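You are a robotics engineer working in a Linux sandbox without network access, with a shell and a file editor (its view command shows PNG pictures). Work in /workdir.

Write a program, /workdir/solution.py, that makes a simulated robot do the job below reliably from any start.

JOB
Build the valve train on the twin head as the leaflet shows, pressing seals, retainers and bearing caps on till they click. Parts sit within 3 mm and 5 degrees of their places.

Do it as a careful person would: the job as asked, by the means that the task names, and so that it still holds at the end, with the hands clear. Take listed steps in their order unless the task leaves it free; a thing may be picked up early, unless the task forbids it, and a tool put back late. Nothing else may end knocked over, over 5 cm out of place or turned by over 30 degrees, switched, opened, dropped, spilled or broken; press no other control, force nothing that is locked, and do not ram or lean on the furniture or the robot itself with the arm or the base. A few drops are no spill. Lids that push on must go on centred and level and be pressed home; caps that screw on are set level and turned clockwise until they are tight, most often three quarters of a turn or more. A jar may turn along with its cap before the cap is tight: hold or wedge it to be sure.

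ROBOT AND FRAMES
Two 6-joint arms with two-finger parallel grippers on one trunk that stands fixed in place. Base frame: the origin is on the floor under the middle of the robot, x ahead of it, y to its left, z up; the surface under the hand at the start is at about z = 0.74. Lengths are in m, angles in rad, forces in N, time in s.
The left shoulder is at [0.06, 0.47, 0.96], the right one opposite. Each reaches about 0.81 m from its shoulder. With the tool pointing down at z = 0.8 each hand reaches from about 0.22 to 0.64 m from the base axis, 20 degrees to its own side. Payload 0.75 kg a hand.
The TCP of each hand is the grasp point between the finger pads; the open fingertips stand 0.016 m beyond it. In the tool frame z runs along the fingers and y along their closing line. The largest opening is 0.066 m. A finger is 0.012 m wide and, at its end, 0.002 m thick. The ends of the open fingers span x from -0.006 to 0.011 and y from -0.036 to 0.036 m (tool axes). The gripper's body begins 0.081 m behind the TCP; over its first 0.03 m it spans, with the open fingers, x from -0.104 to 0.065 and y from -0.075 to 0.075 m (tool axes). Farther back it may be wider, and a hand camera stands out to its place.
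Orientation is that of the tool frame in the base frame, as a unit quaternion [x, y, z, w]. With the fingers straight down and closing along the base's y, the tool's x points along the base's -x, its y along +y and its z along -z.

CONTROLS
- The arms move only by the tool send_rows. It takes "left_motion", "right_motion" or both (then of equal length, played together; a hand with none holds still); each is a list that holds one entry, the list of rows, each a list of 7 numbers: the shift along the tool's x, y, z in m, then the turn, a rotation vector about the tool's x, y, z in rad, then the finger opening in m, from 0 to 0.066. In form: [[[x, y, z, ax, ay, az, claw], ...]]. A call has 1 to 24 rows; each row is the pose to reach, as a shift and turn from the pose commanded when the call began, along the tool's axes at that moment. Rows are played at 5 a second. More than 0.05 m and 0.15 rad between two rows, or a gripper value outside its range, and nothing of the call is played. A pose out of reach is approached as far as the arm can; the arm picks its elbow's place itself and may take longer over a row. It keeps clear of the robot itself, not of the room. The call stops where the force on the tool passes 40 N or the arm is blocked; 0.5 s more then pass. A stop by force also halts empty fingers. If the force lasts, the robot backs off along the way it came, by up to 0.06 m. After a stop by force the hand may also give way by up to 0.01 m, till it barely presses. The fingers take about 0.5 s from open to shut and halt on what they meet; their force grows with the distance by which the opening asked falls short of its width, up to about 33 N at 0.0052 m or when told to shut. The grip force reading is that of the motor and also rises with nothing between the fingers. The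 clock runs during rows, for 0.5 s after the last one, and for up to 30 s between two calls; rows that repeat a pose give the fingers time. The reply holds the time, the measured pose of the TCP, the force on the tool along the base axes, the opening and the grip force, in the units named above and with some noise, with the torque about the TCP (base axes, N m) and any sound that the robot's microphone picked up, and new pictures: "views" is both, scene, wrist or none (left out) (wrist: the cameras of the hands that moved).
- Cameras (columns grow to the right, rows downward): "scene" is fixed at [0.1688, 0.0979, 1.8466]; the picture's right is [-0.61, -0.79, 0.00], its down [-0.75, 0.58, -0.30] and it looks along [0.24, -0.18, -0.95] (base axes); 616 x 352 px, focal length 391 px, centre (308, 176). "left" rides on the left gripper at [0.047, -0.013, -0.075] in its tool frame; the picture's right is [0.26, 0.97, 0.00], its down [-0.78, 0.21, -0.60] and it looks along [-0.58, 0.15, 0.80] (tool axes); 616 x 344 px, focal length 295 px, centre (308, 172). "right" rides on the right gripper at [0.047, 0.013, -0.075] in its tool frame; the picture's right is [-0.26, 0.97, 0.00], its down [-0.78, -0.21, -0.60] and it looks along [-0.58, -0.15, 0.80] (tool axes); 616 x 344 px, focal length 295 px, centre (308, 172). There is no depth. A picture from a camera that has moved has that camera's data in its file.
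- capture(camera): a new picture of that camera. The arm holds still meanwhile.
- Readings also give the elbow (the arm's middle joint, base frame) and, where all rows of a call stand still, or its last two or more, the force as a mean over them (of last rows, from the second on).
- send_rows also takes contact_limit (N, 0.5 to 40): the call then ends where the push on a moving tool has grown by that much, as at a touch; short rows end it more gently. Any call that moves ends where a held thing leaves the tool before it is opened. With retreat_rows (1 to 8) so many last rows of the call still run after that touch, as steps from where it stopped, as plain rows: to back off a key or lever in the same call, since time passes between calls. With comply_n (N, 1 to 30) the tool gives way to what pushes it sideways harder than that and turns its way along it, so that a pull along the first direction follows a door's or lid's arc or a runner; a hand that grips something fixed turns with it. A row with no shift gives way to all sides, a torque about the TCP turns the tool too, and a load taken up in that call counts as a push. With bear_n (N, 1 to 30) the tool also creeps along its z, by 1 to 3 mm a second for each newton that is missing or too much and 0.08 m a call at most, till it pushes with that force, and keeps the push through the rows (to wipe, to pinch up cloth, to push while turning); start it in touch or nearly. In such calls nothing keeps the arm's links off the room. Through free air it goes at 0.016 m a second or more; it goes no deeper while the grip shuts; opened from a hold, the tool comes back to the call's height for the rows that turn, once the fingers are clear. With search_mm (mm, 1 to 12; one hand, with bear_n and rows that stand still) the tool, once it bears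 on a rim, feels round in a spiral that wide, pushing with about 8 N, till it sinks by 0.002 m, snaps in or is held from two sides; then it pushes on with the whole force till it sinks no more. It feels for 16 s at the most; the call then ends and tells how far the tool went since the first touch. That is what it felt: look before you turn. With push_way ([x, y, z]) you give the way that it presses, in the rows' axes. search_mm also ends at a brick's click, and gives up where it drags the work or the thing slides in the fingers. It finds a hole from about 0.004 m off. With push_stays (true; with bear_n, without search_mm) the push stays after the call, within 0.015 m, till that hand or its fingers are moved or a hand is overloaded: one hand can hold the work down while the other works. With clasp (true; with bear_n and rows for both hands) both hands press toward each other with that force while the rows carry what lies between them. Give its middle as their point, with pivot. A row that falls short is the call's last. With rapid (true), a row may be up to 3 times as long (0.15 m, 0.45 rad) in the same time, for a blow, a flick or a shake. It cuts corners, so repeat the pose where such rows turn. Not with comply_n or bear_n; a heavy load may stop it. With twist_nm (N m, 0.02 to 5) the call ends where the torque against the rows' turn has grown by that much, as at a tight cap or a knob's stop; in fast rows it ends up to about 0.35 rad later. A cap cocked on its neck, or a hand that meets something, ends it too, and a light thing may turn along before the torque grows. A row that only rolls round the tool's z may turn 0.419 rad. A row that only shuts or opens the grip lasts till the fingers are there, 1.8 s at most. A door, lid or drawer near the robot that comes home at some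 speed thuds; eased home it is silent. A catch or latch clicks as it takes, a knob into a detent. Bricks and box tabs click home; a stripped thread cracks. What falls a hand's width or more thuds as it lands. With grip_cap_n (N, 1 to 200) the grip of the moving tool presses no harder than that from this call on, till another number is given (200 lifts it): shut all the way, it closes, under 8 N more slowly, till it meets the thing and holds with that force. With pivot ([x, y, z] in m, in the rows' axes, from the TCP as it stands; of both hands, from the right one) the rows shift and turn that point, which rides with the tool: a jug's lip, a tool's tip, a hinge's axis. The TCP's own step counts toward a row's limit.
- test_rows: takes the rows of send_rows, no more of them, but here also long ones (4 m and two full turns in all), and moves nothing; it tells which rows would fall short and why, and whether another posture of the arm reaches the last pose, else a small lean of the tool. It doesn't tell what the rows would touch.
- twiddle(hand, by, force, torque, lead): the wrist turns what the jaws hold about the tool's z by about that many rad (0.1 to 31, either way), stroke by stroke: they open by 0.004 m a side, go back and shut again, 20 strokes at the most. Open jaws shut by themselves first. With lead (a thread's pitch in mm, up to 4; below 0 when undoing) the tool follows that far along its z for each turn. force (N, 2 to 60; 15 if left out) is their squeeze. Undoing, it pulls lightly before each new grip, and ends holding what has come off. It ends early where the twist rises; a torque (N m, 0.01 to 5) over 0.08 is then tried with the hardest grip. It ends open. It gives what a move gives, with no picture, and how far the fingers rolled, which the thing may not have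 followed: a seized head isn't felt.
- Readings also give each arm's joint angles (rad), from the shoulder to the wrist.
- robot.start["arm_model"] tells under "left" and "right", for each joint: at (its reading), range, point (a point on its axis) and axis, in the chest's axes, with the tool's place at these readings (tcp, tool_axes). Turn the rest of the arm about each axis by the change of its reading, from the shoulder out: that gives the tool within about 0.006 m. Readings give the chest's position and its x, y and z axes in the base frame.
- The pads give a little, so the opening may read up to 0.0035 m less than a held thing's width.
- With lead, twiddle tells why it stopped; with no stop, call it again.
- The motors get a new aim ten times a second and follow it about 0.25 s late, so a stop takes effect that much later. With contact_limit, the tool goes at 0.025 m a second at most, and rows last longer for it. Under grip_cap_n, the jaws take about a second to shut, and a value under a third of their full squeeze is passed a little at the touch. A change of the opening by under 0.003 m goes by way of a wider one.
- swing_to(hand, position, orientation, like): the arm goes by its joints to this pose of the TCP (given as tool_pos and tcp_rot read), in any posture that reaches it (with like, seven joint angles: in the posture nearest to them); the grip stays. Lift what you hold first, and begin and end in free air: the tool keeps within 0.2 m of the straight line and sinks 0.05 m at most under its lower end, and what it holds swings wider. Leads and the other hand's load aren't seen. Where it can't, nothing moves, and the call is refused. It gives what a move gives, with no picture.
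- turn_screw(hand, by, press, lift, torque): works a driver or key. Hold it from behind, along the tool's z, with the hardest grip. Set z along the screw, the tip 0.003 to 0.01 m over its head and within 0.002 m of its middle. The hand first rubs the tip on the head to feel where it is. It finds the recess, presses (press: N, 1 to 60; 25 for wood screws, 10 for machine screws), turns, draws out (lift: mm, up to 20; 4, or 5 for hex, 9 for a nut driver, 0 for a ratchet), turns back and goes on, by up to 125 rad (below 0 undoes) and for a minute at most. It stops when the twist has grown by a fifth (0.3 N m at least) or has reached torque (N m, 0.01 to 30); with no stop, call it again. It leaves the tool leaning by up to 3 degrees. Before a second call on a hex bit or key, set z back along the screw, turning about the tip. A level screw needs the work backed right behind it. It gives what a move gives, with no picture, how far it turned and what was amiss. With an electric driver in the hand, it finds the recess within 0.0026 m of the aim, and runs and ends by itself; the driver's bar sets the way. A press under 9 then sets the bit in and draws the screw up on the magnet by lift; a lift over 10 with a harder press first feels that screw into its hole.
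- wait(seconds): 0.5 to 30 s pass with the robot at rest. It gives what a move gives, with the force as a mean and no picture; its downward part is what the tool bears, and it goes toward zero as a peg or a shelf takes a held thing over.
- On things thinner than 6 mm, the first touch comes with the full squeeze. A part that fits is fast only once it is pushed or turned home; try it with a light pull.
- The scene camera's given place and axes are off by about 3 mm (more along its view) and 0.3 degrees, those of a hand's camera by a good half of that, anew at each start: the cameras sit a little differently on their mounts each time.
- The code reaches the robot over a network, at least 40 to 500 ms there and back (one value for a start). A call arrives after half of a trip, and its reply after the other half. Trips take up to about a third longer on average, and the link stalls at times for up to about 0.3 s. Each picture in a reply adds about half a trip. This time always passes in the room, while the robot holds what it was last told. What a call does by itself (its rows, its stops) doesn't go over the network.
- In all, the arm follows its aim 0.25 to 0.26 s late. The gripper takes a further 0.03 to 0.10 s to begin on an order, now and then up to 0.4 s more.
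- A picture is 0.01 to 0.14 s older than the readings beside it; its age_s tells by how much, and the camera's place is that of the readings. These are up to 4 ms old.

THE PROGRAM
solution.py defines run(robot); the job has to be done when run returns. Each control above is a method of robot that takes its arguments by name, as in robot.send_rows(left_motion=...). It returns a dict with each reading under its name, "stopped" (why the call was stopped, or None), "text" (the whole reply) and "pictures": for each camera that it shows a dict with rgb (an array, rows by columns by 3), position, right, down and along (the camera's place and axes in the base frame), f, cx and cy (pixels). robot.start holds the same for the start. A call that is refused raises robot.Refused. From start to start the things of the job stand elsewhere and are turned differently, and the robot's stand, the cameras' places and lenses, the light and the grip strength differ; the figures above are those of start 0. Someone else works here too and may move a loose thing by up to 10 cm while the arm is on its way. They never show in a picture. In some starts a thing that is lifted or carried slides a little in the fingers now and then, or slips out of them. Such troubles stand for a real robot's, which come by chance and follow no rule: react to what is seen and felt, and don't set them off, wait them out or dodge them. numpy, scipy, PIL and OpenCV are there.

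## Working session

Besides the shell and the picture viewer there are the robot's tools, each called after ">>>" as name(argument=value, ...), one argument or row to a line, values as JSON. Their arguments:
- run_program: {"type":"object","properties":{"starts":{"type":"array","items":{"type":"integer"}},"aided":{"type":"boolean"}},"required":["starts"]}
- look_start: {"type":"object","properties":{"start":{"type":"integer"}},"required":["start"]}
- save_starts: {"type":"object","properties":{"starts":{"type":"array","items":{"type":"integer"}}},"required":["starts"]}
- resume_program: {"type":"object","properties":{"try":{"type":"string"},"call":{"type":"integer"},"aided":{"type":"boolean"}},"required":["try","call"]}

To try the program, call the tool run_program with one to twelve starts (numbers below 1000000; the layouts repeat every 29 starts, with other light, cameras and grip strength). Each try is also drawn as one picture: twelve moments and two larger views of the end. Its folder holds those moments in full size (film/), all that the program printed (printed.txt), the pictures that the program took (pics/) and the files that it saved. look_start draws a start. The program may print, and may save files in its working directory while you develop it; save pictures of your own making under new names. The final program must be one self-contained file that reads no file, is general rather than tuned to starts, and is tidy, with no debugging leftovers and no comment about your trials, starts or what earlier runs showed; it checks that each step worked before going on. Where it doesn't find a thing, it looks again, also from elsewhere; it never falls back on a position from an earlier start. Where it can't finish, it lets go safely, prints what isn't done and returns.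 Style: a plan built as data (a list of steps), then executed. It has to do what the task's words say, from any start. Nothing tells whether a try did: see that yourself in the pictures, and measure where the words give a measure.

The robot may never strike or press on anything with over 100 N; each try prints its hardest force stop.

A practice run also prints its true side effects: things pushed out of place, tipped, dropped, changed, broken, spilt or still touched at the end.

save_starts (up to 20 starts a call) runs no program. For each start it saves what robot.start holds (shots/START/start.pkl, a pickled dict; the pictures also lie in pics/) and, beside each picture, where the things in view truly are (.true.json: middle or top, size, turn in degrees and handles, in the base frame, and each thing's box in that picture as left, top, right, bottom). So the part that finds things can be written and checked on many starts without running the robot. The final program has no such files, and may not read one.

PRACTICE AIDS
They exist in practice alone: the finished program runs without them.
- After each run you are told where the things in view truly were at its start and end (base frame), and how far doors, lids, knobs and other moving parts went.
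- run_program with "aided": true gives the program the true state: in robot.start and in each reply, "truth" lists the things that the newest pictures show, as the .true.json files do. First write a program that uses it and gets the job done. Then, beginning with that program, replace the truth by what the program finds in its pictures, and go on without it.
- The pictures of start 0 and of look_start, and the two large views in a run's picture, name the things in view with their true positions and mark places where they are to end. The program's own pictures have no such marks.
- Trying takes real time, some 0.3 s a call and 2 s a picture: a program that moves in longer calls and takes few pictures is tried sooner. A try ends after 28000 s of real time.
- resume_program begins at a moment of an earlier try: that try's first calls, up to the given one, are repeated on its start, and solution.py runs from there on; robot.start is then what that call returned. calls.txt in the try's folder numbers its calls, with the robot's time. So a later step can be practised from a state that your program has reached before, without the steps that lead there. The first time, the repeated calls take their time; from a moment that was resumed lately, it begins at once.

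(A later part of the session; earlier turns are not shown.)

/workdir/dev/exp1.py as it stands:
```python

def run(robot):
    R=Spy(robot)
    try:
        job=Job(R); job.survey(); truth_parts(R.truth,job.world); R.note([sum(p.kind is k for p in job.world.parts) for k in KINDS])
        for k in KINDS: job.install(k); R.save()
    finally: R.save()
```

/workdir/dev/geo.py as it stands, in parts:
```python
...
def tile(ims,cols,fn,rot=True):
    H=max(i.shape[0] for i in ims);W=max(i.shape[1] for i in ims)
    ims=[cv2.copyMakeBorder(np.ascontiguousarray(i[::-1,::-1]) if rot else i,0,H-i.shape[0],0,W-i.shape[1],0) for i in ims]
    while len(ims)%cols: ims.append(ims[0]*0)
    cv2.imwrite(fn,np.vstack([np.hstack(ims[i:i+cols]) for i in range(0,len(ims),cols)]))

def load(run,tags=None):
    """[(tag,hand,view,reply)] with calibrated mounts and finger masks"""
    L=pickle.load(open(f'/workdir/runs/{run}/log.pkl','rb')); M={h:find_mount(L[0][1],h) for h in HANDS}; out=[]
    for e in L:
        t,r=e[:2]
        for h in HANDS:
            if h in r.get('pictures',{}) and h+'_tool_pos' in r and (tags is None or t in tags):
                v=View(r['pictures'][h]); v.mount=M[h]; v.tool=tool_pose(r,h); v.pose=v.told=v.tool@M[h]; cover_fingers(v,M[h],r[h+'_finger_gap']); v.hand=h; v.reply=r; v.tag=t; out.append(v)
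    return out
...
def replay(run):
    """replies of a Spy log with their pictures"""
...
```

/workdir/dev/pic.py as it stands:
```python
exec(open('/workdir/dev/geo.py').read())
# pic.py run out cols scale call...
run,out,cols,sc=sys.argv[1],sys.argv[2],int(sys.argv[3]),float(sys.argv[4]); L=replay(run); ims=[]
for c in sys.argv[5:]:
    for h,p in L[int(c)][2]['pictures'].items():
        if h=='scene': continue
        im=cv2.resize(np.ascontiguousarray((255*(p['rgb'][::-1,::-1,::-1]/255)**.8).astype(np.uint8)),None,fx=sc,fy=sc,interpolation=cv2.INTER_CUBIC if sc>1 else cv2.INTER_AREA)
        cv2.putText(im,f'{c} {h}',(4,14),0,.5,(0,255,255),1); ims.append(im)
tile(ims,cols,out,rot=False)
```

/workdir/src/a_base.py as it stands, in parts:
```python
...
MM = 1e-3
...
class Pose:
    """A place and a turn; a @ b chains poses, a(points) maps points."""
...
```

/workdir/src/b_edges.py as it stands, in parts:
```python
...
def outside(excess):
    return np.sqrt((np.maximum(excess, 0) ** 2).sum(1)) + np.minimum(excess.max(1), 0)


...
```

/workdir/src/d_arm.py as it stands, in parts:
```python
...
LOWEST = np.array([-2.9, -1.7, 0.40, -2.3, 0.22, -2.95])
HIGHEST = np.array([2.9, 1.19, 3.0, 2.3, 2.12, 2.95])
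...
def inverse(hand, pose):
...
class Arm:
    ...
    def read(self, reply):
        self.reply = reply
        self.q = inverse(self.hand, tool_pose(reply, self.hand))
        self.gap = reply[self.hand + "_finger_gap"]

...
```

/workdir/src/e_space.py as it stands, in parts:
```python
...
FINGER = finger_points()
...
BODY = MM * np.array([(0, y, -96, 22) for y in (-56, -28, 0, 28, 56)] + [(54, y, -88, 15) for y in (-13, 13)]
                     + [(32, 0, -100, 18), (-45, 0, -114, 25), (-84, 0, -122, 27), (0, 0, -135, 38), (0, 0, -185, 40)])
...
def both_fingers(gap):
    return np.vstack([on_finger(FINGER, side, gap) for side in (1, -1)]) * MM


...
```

```bash
cd /workdir; cat > dev/an5.py <<'E'
exec(open('/workdir/dev/geo.py').read())
import re
O=pickle.load(open(sorted(glob.glob('runs/*/probe.pkl'))[-1],'rb'))
rows=[]
for z,y,tilt,az,poses,t in O:
    m=re.search(r'short: row ([\d, ]+) \(',t); bad=[int(x) for x in m.group(1).split(',')] if m else []
    k=25
    while k-1 in bad: k-=1
    if k<=2: continue
    body=bad and bad[0]==k and 'body' in t
    if k==25: rows.append((z,y,tilt,az,None,0,None)); continue
    p=Pose(*poses[k-1]); q=inverse('right',p); lim=((q<LOWEST)|(q>HIGHEST)).any()
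    rows.append((z,y,tilt,az,p,'B' if body else 'L' if lim else '?',q))
for z in (.755,.9):
  for y in (-0.3,-0.2,-0.1,0,0.07,0.14,0.21,0.28):
    print(z,y,' | '.join(f'{tilt}: '+' '.join(f'{round(r[4].p[0]*100)}{r[5]}' if r[4] else '--' for r in rows if r[:3]==(z,y,tilt)) for tilt in (-35,4,22,43)))
pickle.dump([(r[4].p,r[4].r,r[5]) for r in rows if r[4]],open('v/lim.pkl','wb'))
E
python dev/an5.py
```

```text
0.755 -0.3 -35: 22B 18B 21B 25B 31B | 4: 25B 24B 23B 24B 23B | 22: 26B 26B 26B 24B 21B | 43: 27B 29B 25L 20B
0.755 -0.2 -35: 21B 18B 22B 26B 32B | 4: 24B 24B 24B 25B 22B | 22: 26B 26B 27L 24B 20B | 43: 28B 30B 30L 23B 19B
0.755 -0.1 -35: 20B 18B 22? 27B 33B | 4: 23B 24B 25B 24B 21B | 22: 26B 26B 26B 24B 19B | 43: 28B 30B 27L 23B 19B
0.755 0 -35: 20B 19? 33B | 4: 23B 24B 25B 24B 21B | 22: 25B 26B 26B 23B 19B | 43: 28B 30B 27B 22B 18?
0.755 0.07 -35: 20? 33? | 4: 23? 24? 25? 24? 20? | 22: 25L 26B 26B 23B 19? | 43: 29B 27B 22B 18?
0.755 0.14 -35:  | 4:  | 22: 26L 26? 23? | 43: 27? 27B 21?
0.755 0.21 -35:  | 4:  | 22:  | 43: 26?
0.755 0.28 -35:  | 4:  | 22:  | 43: 
0.9 -0.3 -35: -- | 4: -- | 22: -- | 43: --
0.9 -0.2 -35: -- | 4: -- | 22: -- | 43: --
0.9 -0.1 -35: -- | 4: -- | 22: -- | 43: --
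0.9 0 -35: -- | 4: -- | 22: -- | 43: --
0.9 0.07 -35:  | 4: -- | 22: -- | 43: --
0.9 0.14 -35:  | 4:  | 22: -- | 43: --
0.9 0.21 -35:  | 4:  | 22:  | 43: --
0.9 0.28 -35:  | 4:  | 22:  | 43: 
```

```bash
cd /workdir; cat > dev/an6.py <<'E'
exec(open('/workdir/dev/geo.py').read())
D=[(Pose(p+[.005,0,0],r),k) for p,r,k in pickle.load(open('v/lim.pkl','rb'))]
B=[p for p,k in D if k=='B']; Oth=[p for p,k in D if k!='B']
def room(x,p):
    S=x[2:].reshape(-1,4)*MM; c=p(S[:,:3]); return (outside(np.c_[c[:,0]-x[0]*MM,c[:,2]-x[1]*MM])-S[:,3]).min()/MM
best=None; rng=np.random.default_rng(0)
for n in (2,3):
  best=None
  for t in range(6):
    x0=np.r_[170,760,np.array([[0,0,-30,50],[-40,0,-100,60],[0,0,-60,50]][:n],float).ravel()+rng.normal(size=4*n)*np.tile([20,20,20,5],n)]
    f=lambda x:np.r_[[room(x,p) for p in B],[min(room(x,p),0) for p in Oth],(x-x0)/60]
    r=least_squares(f,x0,loss='soft_l1',f_scale=4,max_nfev=40)
    if best is None or r.cost<best.cost: best=r
  print(n,best.cost,best.x.round(0),np.percentile([room(best.x,p) for p in B],[0,5,50,95,100]))
E
time python dev/an6.py
```

```text
2 2.836655084060517 [ 302.  738.    0.   10.   -0.   17.  -57.    4. -108.   73.] [-0.01 -0.01  0.    0.01  0.19]
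3 1.808067072327102 [ 264.  745.    0.    0.   -0.   10.  -48.   13. -114.   76.   15.   14.  -77.   56.] [-0.01 -0.01 -0.    0.02  0.05]
real	0m10.452s
user	0m10.599s
sys	0m0.044s
```

```bash
cd /workdir; cat > dev/an6.py <<'E'
exec(open('/workdir/dev/geo.py').read())
D=[(Pose(p+[.005,0,0],r),k) for p,r,k in pickle.load(open('v/lim.pkl','rb'))]
B=[p for p,k in D if k=='B']; Oth=[p for p,k in D if k!='B']
def room(x,p):
    S=x[2:].reshape(-1,4)*MM; c=p(S[:,:3]); return (outside(np.c_[c[:,0]-x[0]*MM,c[:,2]-x[1]*MM])-S[:,3]).min()/MM
rng=np.random.default_rng(0)
for n in (2,3,4):
  best=None
  for t in range(5):
    x0=np.r_[165,850,np.array([[0,0,-30,40],[-40,0,-100,50],[0,30,-90,40],[0,-30,-90,40]][:n],float).ravel()+rng.normal(size=4*n)*np.tile([20,10,20,5],n)]
    f=lambda x:np.r_[[room(x,p) for p in B],[min(room(x,p),0) for p in Oth],(x-x0)/np.r_[1,3,[60]*(4*n)]]
    r=least_squares(f,x0,loss='soft_l1',f_scale=4,max_nfev=40)
    if best is None or r.cost<best.cost: best=r
  print(n,best.cost,best.x.round(0),np.percentile([room(best.x,p) for p in B],[0,5,50,95,100]))
E
time python dev/an6.py; python - <<'E'
import cv2
a=cv2.imread('/workdir/runs/009_start0/film/05_141s.png'); print(a.shape); cv2.imwrite('/workdir/v/a.png',cv2.resize(a,None,fx=2,fy=2))
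E
```

```text
2 710.1868674005467 [245. 844.  -6.  10. -91.  -1. -41. -25. -97.  11.] [-8.03 -4.18 -0.57  5.32  9.52]
3 551.7419653410445 [254. 837.  24.  25. -49. -34. -38. -12. -85.   6.   9.  10. -79. -12.] [-7.28 -2.86 -0.03  3.67  5.06]
4 568.7512058163439 [ 165.  851.  -12.  -40.  -21.   35.  -17.   62. -238.   90.    8.   29.  -74.   59.    4.  -66.  -97.   24.] [-16.79  -6.98   0.16   7.92  13.63]
(400, 640, 3)
real	0m17.594s
user	0m17.737s
sys	0m0.048s
```

```bash
cd /workdir; cat > dev/an6.py <<'E'
exec(open('/workdir/dev/geo.py').read())
D=[(Pose(p+[.005,0,0],r),k) for p,r,k in pickle.load(open('v/lim.pkl','rb'))]
B=[p for p,k in D if k=='B']; Oth=[p for p,k in D if k!='B']
def room(x,p):
    S=x.reshape(-1,4)*MM; c=p(S[:,:3]); return (c[:,0]-S[:,3]).min()/MM-170
rng=np.random.default_rng(0)
for n in (2,3):
  best=None
  for t in range(8):
    x0=np.array([[0,0,-30,40],[-40,0,-100,50],[0,0,-90,40]][:n],float).ravel()+rng.normal(size=4*n)*np.tile([20,10,20,5],n)
    f=lambda x:np.r_[[room(x,p) for p in B],[min(room(x,p),0) for p in Oth],(x-x0)/60]
    r=least_squares(f,x0,loss='soft_l1',f_scale=4,max_nfev=40)
    if best is None or r.cost<best.cost: best=r
  print(n,best.cost,best.x.round(0),np.percentile([room(best.x,p) for p in B],[0,5,50,95,100]))
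E
time python dev/an6.py
```

```text
2 1565.8321143711073 [   3.   12.  -78.   67.  -36.   -7. -178.   39.] [-18.36 -14.35   1.9   15.3   24.49]
3 768.8895404610391 [ -11.  -42.  -76.   50.  -38.    3. -200.   24.    7.   28.  -77.   55.] [-17.44  -7.83   0.92   9.02  15.6 ]
real	0m4.649s
user	0m4.798s
sys	0m0.044s
```

```bash
cd /workdir; cat > dev/an6.py <<'E'
exec(open('/workdir/dev/geo.py').read())
D=[(Pose(p+[.005,0,0],r),k) for p,r,k in pickle.load(open('v/lim.pkl','rb'))]
B=[p for p,k in D if k=='B']; Oth=[p for p,k in D if k!='B']
res=[]
for gap in (0.066,0.02):
  S=np.vstack([BODY,np.c_[both_fingers(gap),np.zeros(len(FINGER)*2)]])
  C=np.array([p(S[:,:3]) for p in B])
  for X0 in range(120,200,5):
    for Z0 in range(760,900,5):
        d=(outside(np.c_[C[...,0].ravel()-X0*MM,C[...,2].ravel()-Z0*MM]).reshape(C.shape[:2])-S[:,3]).min(1)/MM
        res.append((d.std(),gap,X0,Z0,np.percentile(d,[0,5,50,95,100])))
for r in sorted(res,key=lambda r:r[0])[:6]: print(r)
E
time python dev/an6.py
```

```text
(np.float64(4.892246769164545), 0.066, 195, 845, array([-32.9 , -28.97, -19.29, -12.85, -10.82]))
(np.float64(4.9096059078206284), 0.066, 195, 850, array([-32.9 , -28.97, -20.55, -14.25, -10.82]))
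(np.float64(5.018333989837652), 0.066, 190, 845, array([-27.9 , -23.97, -14.56,  -8.51,  -5.82]))
(np.float64(5.06375712653218), 0.066, 190, 840, array([-27.9 , -23.97, -14.29,  -7.6 ,  -5.33]))
(np.float64(5.092478384656627), 0.066, 195, 870, array([-32.9 , -30.42, -21.21, -14.25, -10.82]))
(np.float64(5.099440063438953), 0.066, 190, 865, array([-27.9 , -25.42, -16.21,  -9.25,  -5.82]))
real	0m1.725s
user	0m1.847s
sys	0m0.072s
```

```bash
cd /workdir; python dev/pic.py 008_start11 v/a.png 3 0.8 1 2 3 4 5 6 7
```

```text
(no output)
```

View /workdir/v/a.png

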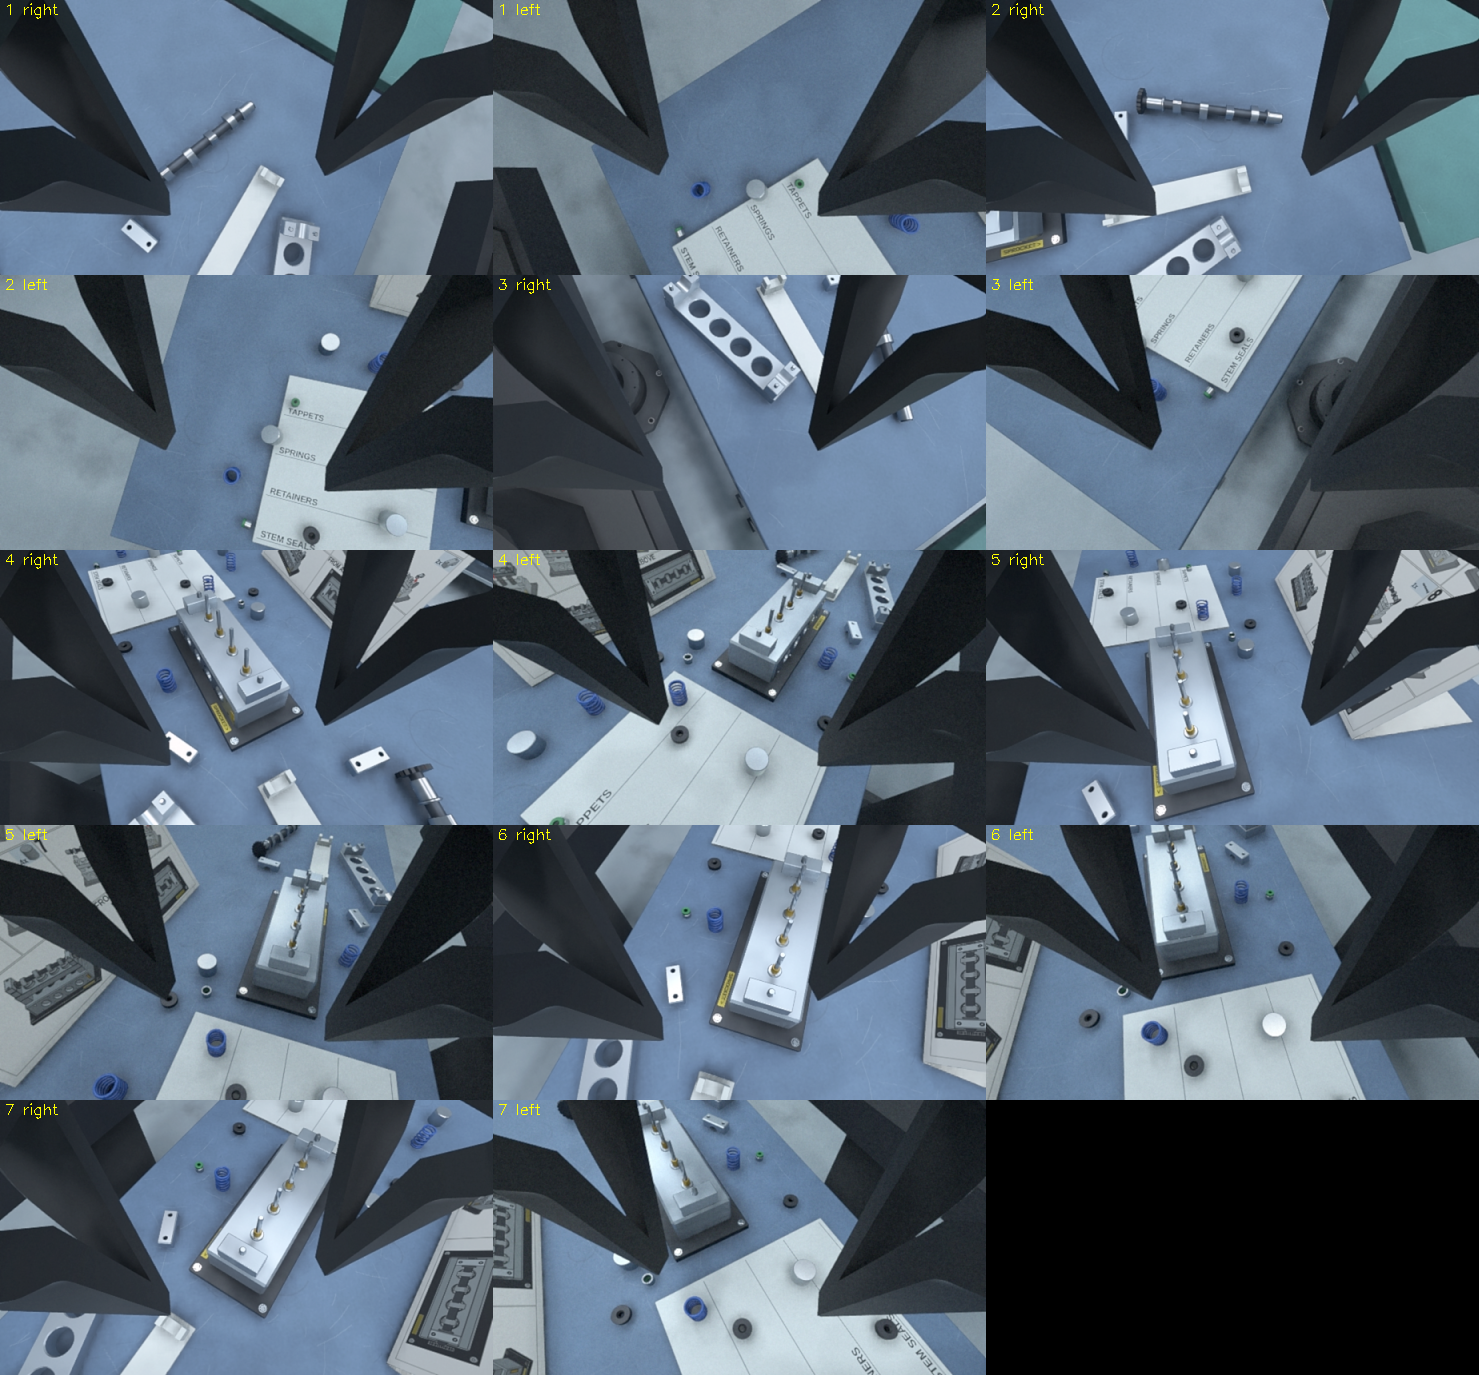

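```bash
cd /workdir; cat > dev/crop.py <<'E'
exec(open('/workdir/dev/geo.py').read())
# crop.py run out cols call:x0:y0:w:h:scale ... (coords in the turned picture)
run,out,cols=sys.argv[1],sys.argv[2],int(sys.argv[3]); L=replay(run); ims=[]
for c in sys.argv[4:]:
    c,x,y,w,h,s=map(int,c.split(':'))
    for hh,p in L[c][2]['pictures'].items():
        im=np.ascontiguousarray((255*(p['rgb'][::-1,::-1,::-1]/255)**.7).astype(np.uint8))[y:y+h,x:x+w]
        im=cv2.resize(im,None,fx=s,fy=s,interpolation=cv2.INTER_CUBIC); cv2.putText(im,f'{c} {hh}',(4,14),0,.5,(0,255,255),1); ims.append(im)
tile(ims,cols,out,rot=False)
E
python dev/crop.py 009_start0 v/a.png 3 10:268:165:80:80:6 35:268:165:80:80:6 27:268:230:120:114:4 157:248:155:120:120:4 162:248:155:120:120:4 97:230:150:160:160:3 322:188:110:240:160:2 329:188:130:240:160:2 236:228:140:160:160:3
```

```text
(no output)
```

View /workdir/v/a.png

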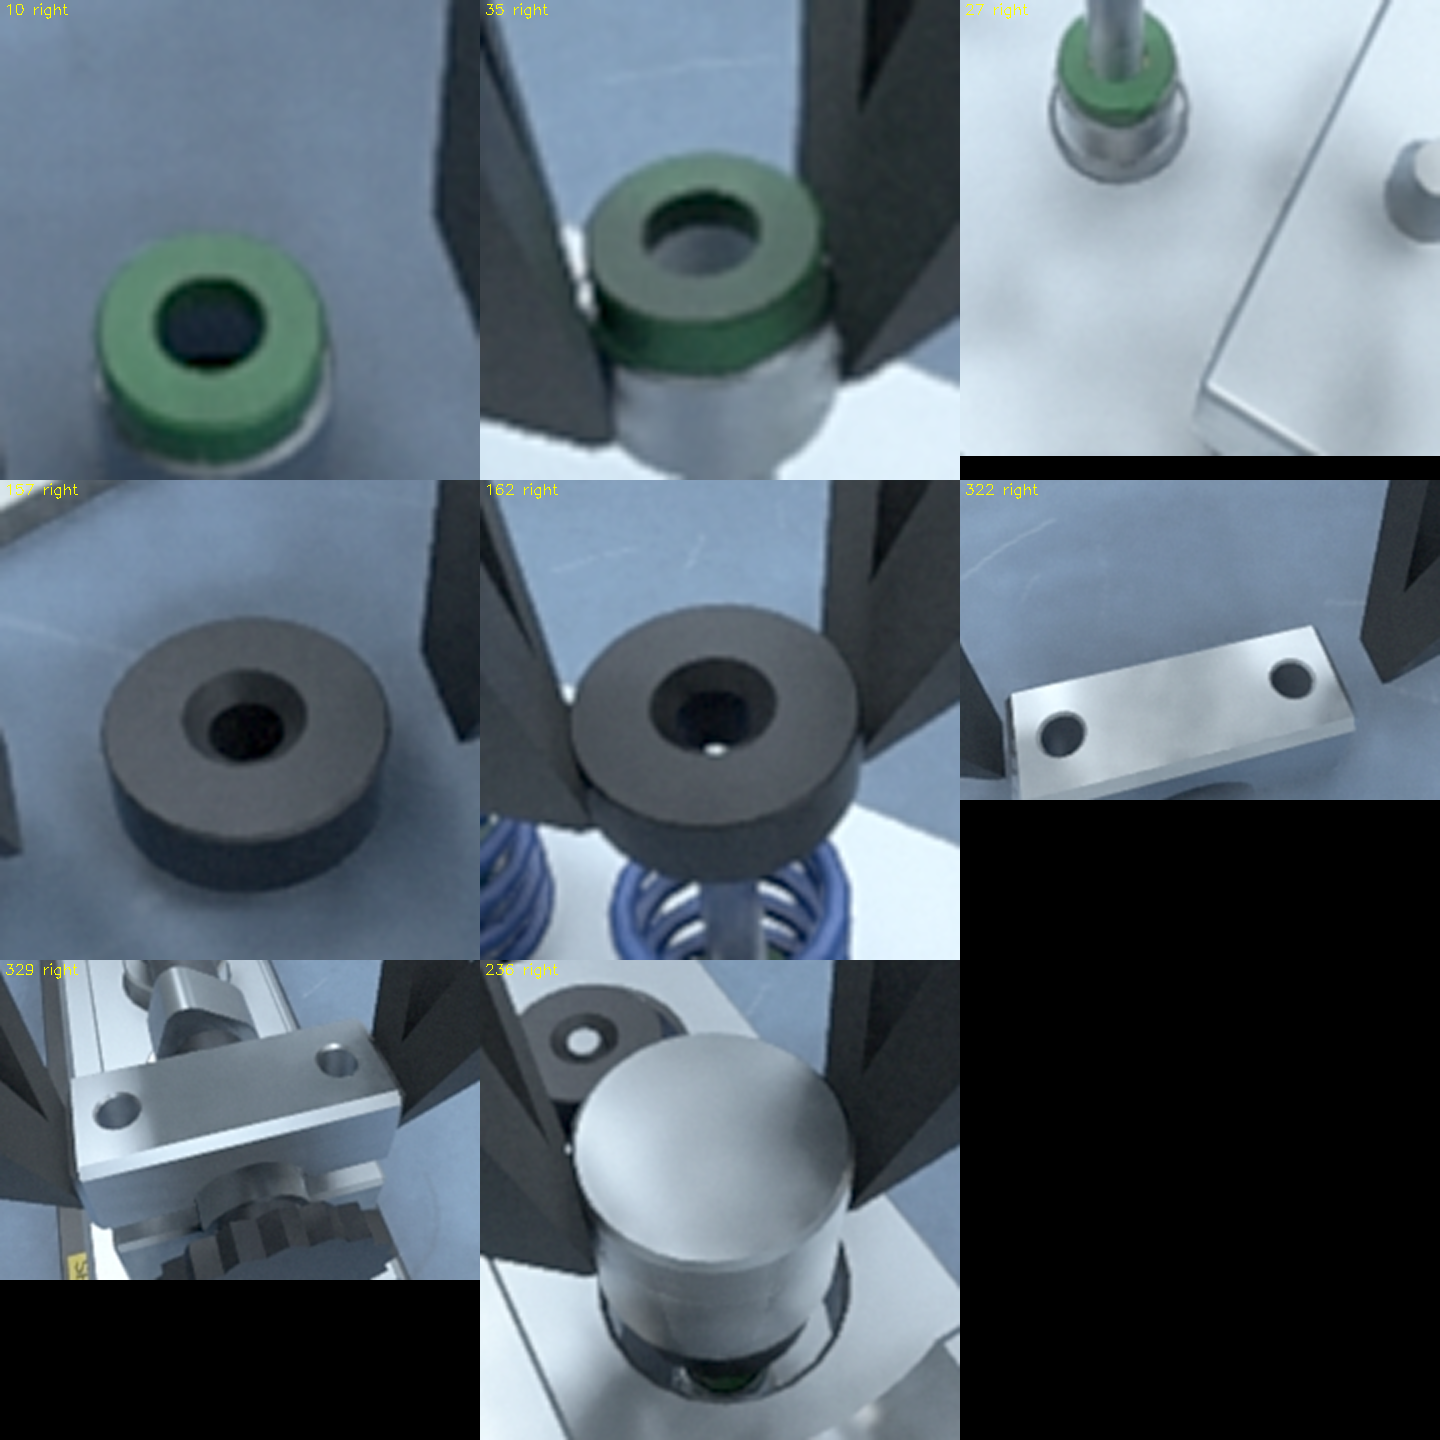

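```bash
cd /workdir; ls; wc -l src/*.py dev/*.py; cat mk.sh; cat src/a_base.py src/b_edges.py
```

```text
dev
mk.sh
pics
runs
shots
solution.py
src
start0
v
    97 src/a_base.py
   298 src/b_edges.py
    49 src/b_hand.py
   170 src/c_things.py
   165 src/d_arm.py
   226 src/e_space.py
    67 src/f_head.py
    48 src/g_world.py
   242 src/h_job.py
    13 dev/an1.py
    23 dev/an2.py
    40 dev/an3.py
    14 dev/an4.py
    17 dev/an5.py
    12 dev/an6.py
    30 dev/ba0.py
     9 dev/crop.py
    23 dev/err0.py
     7 dev/exp1.py
    28 dev/exp2.py
    18 dev/exp3.py
    19 dev/finger.py
    42 dev/finger2.py
    22 dev/finger3.py
    18 dev/fric.py
    13 dev/fric2.py
    76 dev/geo.py
    20 dev/kin.py
    25 dev/layouts.py
    51 dev/m_head.py
     2 dev/m_head2.py
    24 dev/m_housing.py
    45 dev/m_small.py
    15 dev/mont.py
     9 dev/pic.py
    34 dev/survey.py
    12 dev/t_plan.py
    45 dev/x2.py
    33 dev/x3.py
    53 dev/xlib.py
     9 dev/zoom.py
  2163 total
#!/bin/sh
cd /workdir; cat src/[a-h]_*.py dev/x3.py ${1:-dev/exp1.py} > solution.py; python -c "import solution"; date
import copy
import itertools
import math
from functools import cached_property

import cv2
import numpy as np
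from scipy.optimize import least_squares, linear_sum_assignment
from scipy.spatial.transform import Rotation

cv2.setNumThreads(1)
MM = 1e-3
DEG = math.pi / 180
EX, EY, EZ = np.eye(3)
HANDS = ("left", "right")


# ---------------------------------------------------------------- geometry

def turn(vector):
    return cv2.Rodrigues(np.asarray(vector, float).reshape(3, 1))[0]


def turn_of(matrix):
    return Rotation.from_matrix(matrix).as_rotvec()


def about_z(angle):
    c, s = math.cos(angle), math.sin(angle)
    return np.array([[c, -s, 0], [s, c, 0], [0, 0, 1.0]])


def about_y(angle):
    c, s = math.cos(angle), math.sin(angle)
    return np.array([[c, 0, s], [0, 1, 0], [-s, 0, c]])


def norm(vector):
    return float(np.linalg.norm(vector))


def unit(vector):
    return np.asarray(vector, float) / (np.linalg.norm(vector, axis=-1, keepdims=True) + 1e-12)


def wrap(angle):
    return (angle + math.pi) % (2 * math.pi) - math.pi


def turn_between(a, b):
    """The shortest turn that takes the direction a to the direction b."""
    axis = np.cross(a, b)
    if norm(axis) < 1e-9:
        axis = np.cross(a, EX if abs(a[0]) < 0.9 else EY) * 1e-9
    return turn(axis / norm(axis) * math.atan2(norm(axis), np.dot(a, b)))


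def angle_between(a, b):
    return math.atan2(norm(np.cross(a, b)), np.dot(a, b))


class Pose:
    """A place and a turn; a @ b chains poses, a(points) maps points."""

    def __init__(self, p=(0, 0, 0), r=None):
        self.p = np.array(p, float)
        self.r = np.eye(3) if r is None else np.array(r, float)

    def __matmul__(self, other):
        return Pose(self.p + self.r @ other.p, self.r @ other.r)

    def __call__(self, points):
        return np.asarray(points) @ self.r.T + self.p

    @property
    def inv(self):
        return Pose(-self.p @ self.r, self.r.T)

    @property
    def yaw(self):
        return math.atan2(self.r[1, 0], self.r[0, 0])

    def shifted(self, shift):
        return Pose(self.p + shift, self.r)

    def nudged(self, step, pivot=None):
        """Shifted by step[:3] and turned by step[3:] about the pivot, in outer axes."""
        pivot = self.p if pivot is None else pivot
        r = turn(step[3:])
        return Pose(pivot + r @ (self.p - pivot) + step[:3], r @ self.r)

    def step_from(self, other):
        return np.r_[self.p - other.p, turn_of(self.r @ other.r.T)]


def level(x, y, z, yaw=0.0):
    return Pose((x, y, z), about_z(yaw))


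# ---------------------------------------------------------------- wire models

class Shape:
    """Sample points along a thing's edges, and the solids that hide them. Given in mm."""

    def __init__(self, spacing=2.0):
        self.spacing = spacing
        self.points, self.tangents = np.zeros((0, 3)), np.zeros((0, 3))
        self.boxes, self.rods, self.flanks = [], [], []

    def _add(self, points, tangents):
        self.points = np.vstack([self.points, points * MM])
        self.tangents = np.vstack([self.tangents, unit(tangents)])

    def _along(self, a, b):
        n = max(2, int(round(norm(b - a) / self.spacing)))
        return a + np.outer((np.arange(n) + 0.5) / n, b - a)

    def line(self, a, b):
        a, b = np.array(a, float), np.array(b, float)
        points = self._along(a, b)
        self._add(points, np.tile(b - a, (len(points), 1)))

    def rectangle(self, x0, x1, y0, y1, z):
        corners = [(x0, y0, z), (x1, y0, z), (x1, y1, z), (x0, y1, z)]
        for i in range(4):
            self.line(corners[i - 1], corners[i])

    def ring(self, centre, radius, axes=(EX, EY), arc=(0, 360)):
        n = max(10, int(round(radius * (arc[1] - arc[0]) * DEG / self.spacing * 1.3)))
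        a = (arc[0] + (np.arange(n) + 0.5) / n * (arc[1] - arc[0]))[:, None] * DEG
        u, v = axes
        self._add(np.array(centre) + radius * (np.cos(a) * u + np.sin(a) * v), np.cos(a) * v - np.sin(a) * u)

    def box(self, x0, x1, y0, y1, z0, z1, edges=""):
        """A solid block; edges names those that show: t(op), b(ottom), u(pright)."""
        self.boxes.append(np.sort([[x0, y0, z0], [x1, y1, z1]], axis=0) * MM)
        if "t" in edges:
            self.rectangle(x0, x1, y0, y1, z1)
        if "b" in edges:
            self.rectangle(x0, x1, y0, y1, z0)
        if "u" in edges:
            for x in (x0, x1):
                for y in (y0, y1):
                    self.line((x, y, z0), (x, y, z1))

    def rod(self, a, b, radius, edges="s"):
        """A solid cylinder; edges names those that show: s(ides), its ends a and b."""
        a, b = np.array(a, float), np.array(b, float)
        axis = unit(b - a)
        self.rods.append(np.r_[a * MM, axis, norm(b - a) * MM, radius * MM])
        u = unit(np.cross(EY, axis))
        for name, end in (("a", a), ("b", b)):
            if name in edges:
                self.ring(end, radius, (u, np.cross(axis, u)))
        if "s" in edges:
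            self.flanks.append((self._along(a, b) * MM, axis, radius * MM))

    def outline(self, eye):
        """Edge points and their directions as seen from eye, in the shape's own frame."""
        points, tangents = [self.points], [self.tangents]
        for spine, axis, radius in self.flanks:
            across = eye - spine[0] - axis * np.dot(eye - spine[0], axis)
            far = norm(across)
            if far > 1.5 * radius:
                toward, aside = across / far * radius ** 2 / far, np.cross(axis, across / far)
                aside = aside * radius * math.sqrt(1 - (radius / far) ** 2)
                points += [spine + toward + aside, spine + toward - aside]
                tangents += [np.tile(axis, (2 * len(spine), 1))]
        return np.vstack(points), np.vstack(tangents)

    def hides(self, points, eye, grow=-0.35 * MM):
        """Which points (own frame) lie behind or in one of the solids."""
        way = eye - points
        hidden = np.zeros(len(points), bool)
        if self.boxes:
            boxes = np.array(self.boxes)
            inverse = 1 / np.where(abs(way) < 1e-9, 1e-9, way)
            t0 = (boxes[:, None, 0] - grow - points) * inverse
            t1 = (boxes[:, None, 1] + grow - points) * inverse
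            enter, leave = np.minimum(t0, t1).max(2), np.maximum(t0, t1).min(2)
            hidden |= (np.maximum(enter, 0) < np.minimum(leave, 1)).any(0)
        if self.rods:
            rods = np.array(self.rods)
            axis, length, radius = rods[:, 3:6], rods[:, 6:7], rods[:, 7:8] + grow
            offset = points - rods[:, None, :3]
            h, dh = np.einsum("kni,ki->kn", offset, axis), axis @ way.T
            dh = np.where(abs(dh) < 1e-9, 1e-9, dh)
            a = (way ** 2).sum(1) - dh ** 2 + 1e-12
            b = np.einsum("kni,ni->kn", offset, way) - h * dh
            square = b * b - a * ((offset ** 2).sum(2) - h * h - radius ** 2)
            root = np.sqrt(np.maximum(square, 0))
            t0, t1 = (-grow - h) / dh, (length + grow - h) / dh
            enter = np.maximum(np.maximum((-b - root) / a, np.minimum(t0, t1)), 0)
            leave = np.minimum(np.minimum((root - b) / a, np.maximum(t0, t1)), 1)
            hidden |= ((square > 0) & (enter < leave)).any(0)
        return hidden

    def distance(self, points):
        """How far each point (own frame) lies outside the solids."""
        nearest = np.full(len(points), np.inf)
        for low, high in self.boxes:
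            nearest = np.minimum(nearest, outside(np.maximum(low - points, points - high)))
        for rod in self.rods:
            offset = points - rod[:3]
            h = offset @ rod[3:6]
            aside = np.sqrt(np.maximum((offset ** 2).sum(1) - h * h, 0))
            nearest = np.minimum(nearest, outside(np.c_[aside - rod[7], np.maximum(-h, h - rod[6])]))
        return nearest

    @cached_property
    def bounds(self):
        corners = [corner for box in self.boxes for corner in box]
        for rod in self.rods:
            width = rod[7] * np.sqrt(np.maximum(1 - rod[3:6] ** 2, 0))
            corners += [end + side * width for end in (rod[:3], rod[:3] + rod[6] * rod[3:6]) for side in (1, -1)]
        return np.min(corners, 0), np.max(corners, 0)


def outside(excess):
    return np.sqrt((np.maximum(excess, 0) ** 2).sum(1)) + np.minimum(excess.max(1), 0)


# ---------------------------------------------------------------- pictures

MAT_COLOUR = np.array([100.0, 130.0, 165.0])


class View:
    """A picture with its camera's pose (x right, y down, z along)."""

    def __init__(self, picture):
        self.rgb = np.asarray(picture["rgb"], np.float32)
        self.f = float(picture["f"])
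        self.centre = np.array([picture["cx"] - 0.5, picture["cy"] - 0.5])
        u, _, v = np.linalg.svd(np.array([picture["right"], picture["down"], picture["along"]], float).T)
        self.told = Pose(picture["position"], u @ v)
        self.pose = self.told
        self.covered = np.zeros(self.rgb.shape[:2], np.uint8)
        self.mat = MAT_COLOUR

    def project(self, points):
        local = (np.asarray(points) - self.pose.p) @ self.pose.r
        depth = np.maximum(local[..., 2:], 1e-3)
        return local[..., :2] / depth * self.f + self.centre

    def depth(self, points):
        return (np.asarray(points) - self.pose.p) @ self.pose.r[:, 2]

    def ray(self, pixels):
        flat = (np.asarray(pixels, float) - self.centre) / self.f
        return np.concatenate([flat, np.ones(flat.shape[:-1] + (1,))], -1) @ self.pose.r.T

    def at_height(self, pixels, z):
        rays = self.ray(pixels)
        return self.pose.p + rays * (z - self.pose.p[2]) / np.minimum(rays[..., 2:], -1e-3)

    def open_at(self, pixels, margin=2):
        """Which pixels lie in the picture and are not behind a finger."""
        h, w = self.covered.shape
        u, v = np.moveaxis(np.rint(np.clip(pixels, -1, 1e4)).astype(int), -1, 0)
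        inside = (u >= margin) & (v >= margin) & (u < w - margin) & (v < h - margin)
        return inside & (self.covered[np.clip(v, 0, h - 1), np.clip(u, 0, w - 1)] == 0)

    def shows(self, points, margin=2):
        return self.open_at(self.project(points), margin) & (self.depth(points) > 0.02)

    def sample(self, image, pixels):
        pixels = np.asarray(pixels, np.float32)
        flat = pixels.reshape(-1, pixels.shape[-2], 2)
        found = cv2.remap(image, flat[..., 0], flat[..., 1], cv2.INTER_LINEAR, borderMode=cv2.BORDER_REPLICATE)
        return found.reshape(pixels.shape[:-1] + image.shape[2:])

    def colour(self, points):
        return self.sample(self.rgb, self.project(points))

    def balance(self, usual):
        """Takes the mat's colour as the measure of the light; the usual one where little mat shows."""
        pixels = self.rgb[::4, ::4][self.covered[::4, ::4] == 0] + 1
        red, green, blue = pixels.T
        matlike = (blue > 1.28 * red) & (blue < 2.2 * red) & (blue > 1.08 * green) & (blue < 1.5 * green) & (green > 60)
        self.mat = np.median(pixels[matlike], 0) if matlike.sum() > 500 else usual

    @cached_property
    def tone(self):
        """The picture with the mat in its nominal colour."""
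        return cv2.GaussianBlur(self.rgb, (0, 0), 0.6) * (MAT_COLOUR / self.mat).astype(np.float32)

    @cached_property
    def slopes(self):
        return slopes_of(self.rgb)


def slopes_of(image):
    smooth = cv2.GaussianBlur(image, (0, 0), 0.7)
    return [cv2.Scharr(smooth, cv2.CV_32F, dx, 1 - dx) / 32 for dx in (1, 0)]


def edge_profiles(view, pixels, normals, reach):
    """How strong an edge lies across each normal, at whole pixels from -reach to reach."""
    spots = pixels[:, None] + np.arange(-reach, reach + 1)[:, None] * normals[:, None]
    gx, gy = (view.sample(s, spots).reshape(len(pixels), 2 * reach + 1, -1) for s in view.slopes)
    nx, ny = normals[:, 0, None, None], normals[:, 1, None, None]
    across = np.sqrt(((gx * nx + gy * ny) ** 2).mean(2))
    along = np.sqrt(((gy * nx - gx * ny) ** 2).mean(2))
    return across, (along < 0.55 * across + 0.5) & view.open_at(spots, 1)


def find_edges(view, pixels, normals, reach, keep=3):
    """The few strongest edges along each normal: their offsets (px) and strengths (0 to 1)."""
    strength, valid = edge_profiles(view, pixels, normals, reach + 1)
    before, here, after = strength[:, :-2], strength[:, 1:-1], strength[:, 2:]
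    peaks = np.where((here >= before) & (here > after) & valid[:, 1:-1] & (here > 2.5), here, 0)
    offsets = np.arange(-reach, reach + 1) + 0.5 * (after - before) / np.maximum(2 * here - before - after, 1e-3)
    best = np.argsort(-peaks, 1)[:, :keep]
    peaks = np.take_along_axis(peaks, best, 1)
    weights = np.minimum(peaks / 12, 1) * np.sqrt(peaks / (peaks[:, :1] + 1e-6))
    return np.where(peaks > 0, np.take_along_axis(offsets, best, 1), 99), weights


def visible_edges(view, bodies, blockers=()):
    """The edge points of the bodies (shape, pose) that the view shows, with their normals in it."""
    eye = view.pose.p
    points, tangents = [], []
    for shape, pose in bodies:
        p, t = shape.outline(pose.inv(eye))
        points.append(pose(p))
        tangents.append(t @ pose.r.T)
    points, tangents = np.vstack(points), np.vstack(tangents)
    keep = view.shows(points, 3)
    points, tangents = points[keep], tangents[keep]
    for group, grow in ((bodies, -0.35 * MM), (blockers, 1.2 * MM)):
        for shape, pose in group:
            back = pose.inv
            keep = ~shape.hides(back(points), back(eye), grow)
            points, tangents = points[keep], tangents[keep]
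    pixels = view.project(points)
    ahead = view.project(points + 0.1 * MM * tangents) - pixels
    normals = unit(ahead)[:, ::-1] * (1, -1)
    heading = np.rint(np.arctan2(normals[:, 1], normals[:, 0]) * 4 / math.pi) % 4
    cells = np.floor(pixels / 2.5) @ (4, 4000) + heading
    keep = np.unique(cells, return_index=True)[1]
    return points[keep], pixels[keep], normals[keep]


def edge_jacobian(view, points, normals, pivot):
    """Pixels along each normal for a shift of the points and a turn about the pivot."""
    local = (points - view.pose.p) @ view.pose.r
    slope = np.c_[normals, -(normals * local[:, :2]).sum(1) / local[:, 2]] * (view.f / local[:, 2:])
    slope = slope @ view.pose.r.T
    return np.c_[slope, np.cross(points - pivot, slope)]


def spread(shift, tilt, spin=None, height=None):
    """The weight matrix of a guess that is good to so many mm and degrees."""
    sigma = np.r_[np.array([shift, shift, shift if height is None else height]) * MM,
                  np.array([tilt, tilt, tilt if spin is None else spin]) * DEG]
    return np.diag(sigma ** -2.0)


class Fit:
    """Where a thing's edges fit best, how well, and how sure that is."""

    def __init__(self, pose, share=0.0, count=0, weight=None, cost=0.0):
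        self.pose, self.share, self.count, self.cost = pose, share, count, cost
        self.weight = np.zeros((6, 6)) if weight is None else weight


def fit_edges(views, shapes, guess, prior, reaches=(6, 3, 2), blockers=(), anchor=None):
    """Moves a rigid group of shapes (shape, pose in the group) till its edges lie on the views' edges."""
    pose, anchor = guess, anchor or guess
    result = Fit(pose)
    for reach in reaches:
        rows, offsets, strengths = [], [], []
        for view in views:
            points, pixels, normals = visible_edges(view, [(s, pose @ p) for s, p in shapes], blockers)
            if len(points):
                found, strength = find_edges(view, pixels, normals, reach)
                rows.append(edge_jacobian(view, points, normals, pose.p))
                offsets.append(found)
                strengths.append(strength)
        if sum(map(len, rows)) < 6:
            return Fit(pose)
        rows, offsets, strengths = np.vstack(rows), np.vstack(offsets), np.vstack(strengths)
        drift, step = pose.step_from(anchor), np.zeros(6)
        for scale in np.geomspace(0.7 * reach, max(0.5, 0.15 * reach), 6):
            miss = offsets - (rows @ step)[:, None]
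            votes = strengths * np.exp(-0.5 * (miss / scale) ** 2)
            votes /= (votes.sum(1, keepdims=True) + 0.15) * max(scale, 0.8) ** 2
            weight = rows.T @ (rows * votes.sum(1)[:, None])
            step += np.linalg.solve(weight + prior, rows.T @ (votes * miss).sum(1) - prior @ (drift + step))
        miss = offsets - (rows @ step)[:, None]
        hits = (np.minimum(2 * strengths, 1) * np.exp(-0.5 * (miss / 0.8) ** 2)).max(1)
        pose = pose.nudged(step)
        result = Fit(pose, hits.mean(), hits.sum(), weight, (drift + step) @ prior @ (drift + step))
    return result
```

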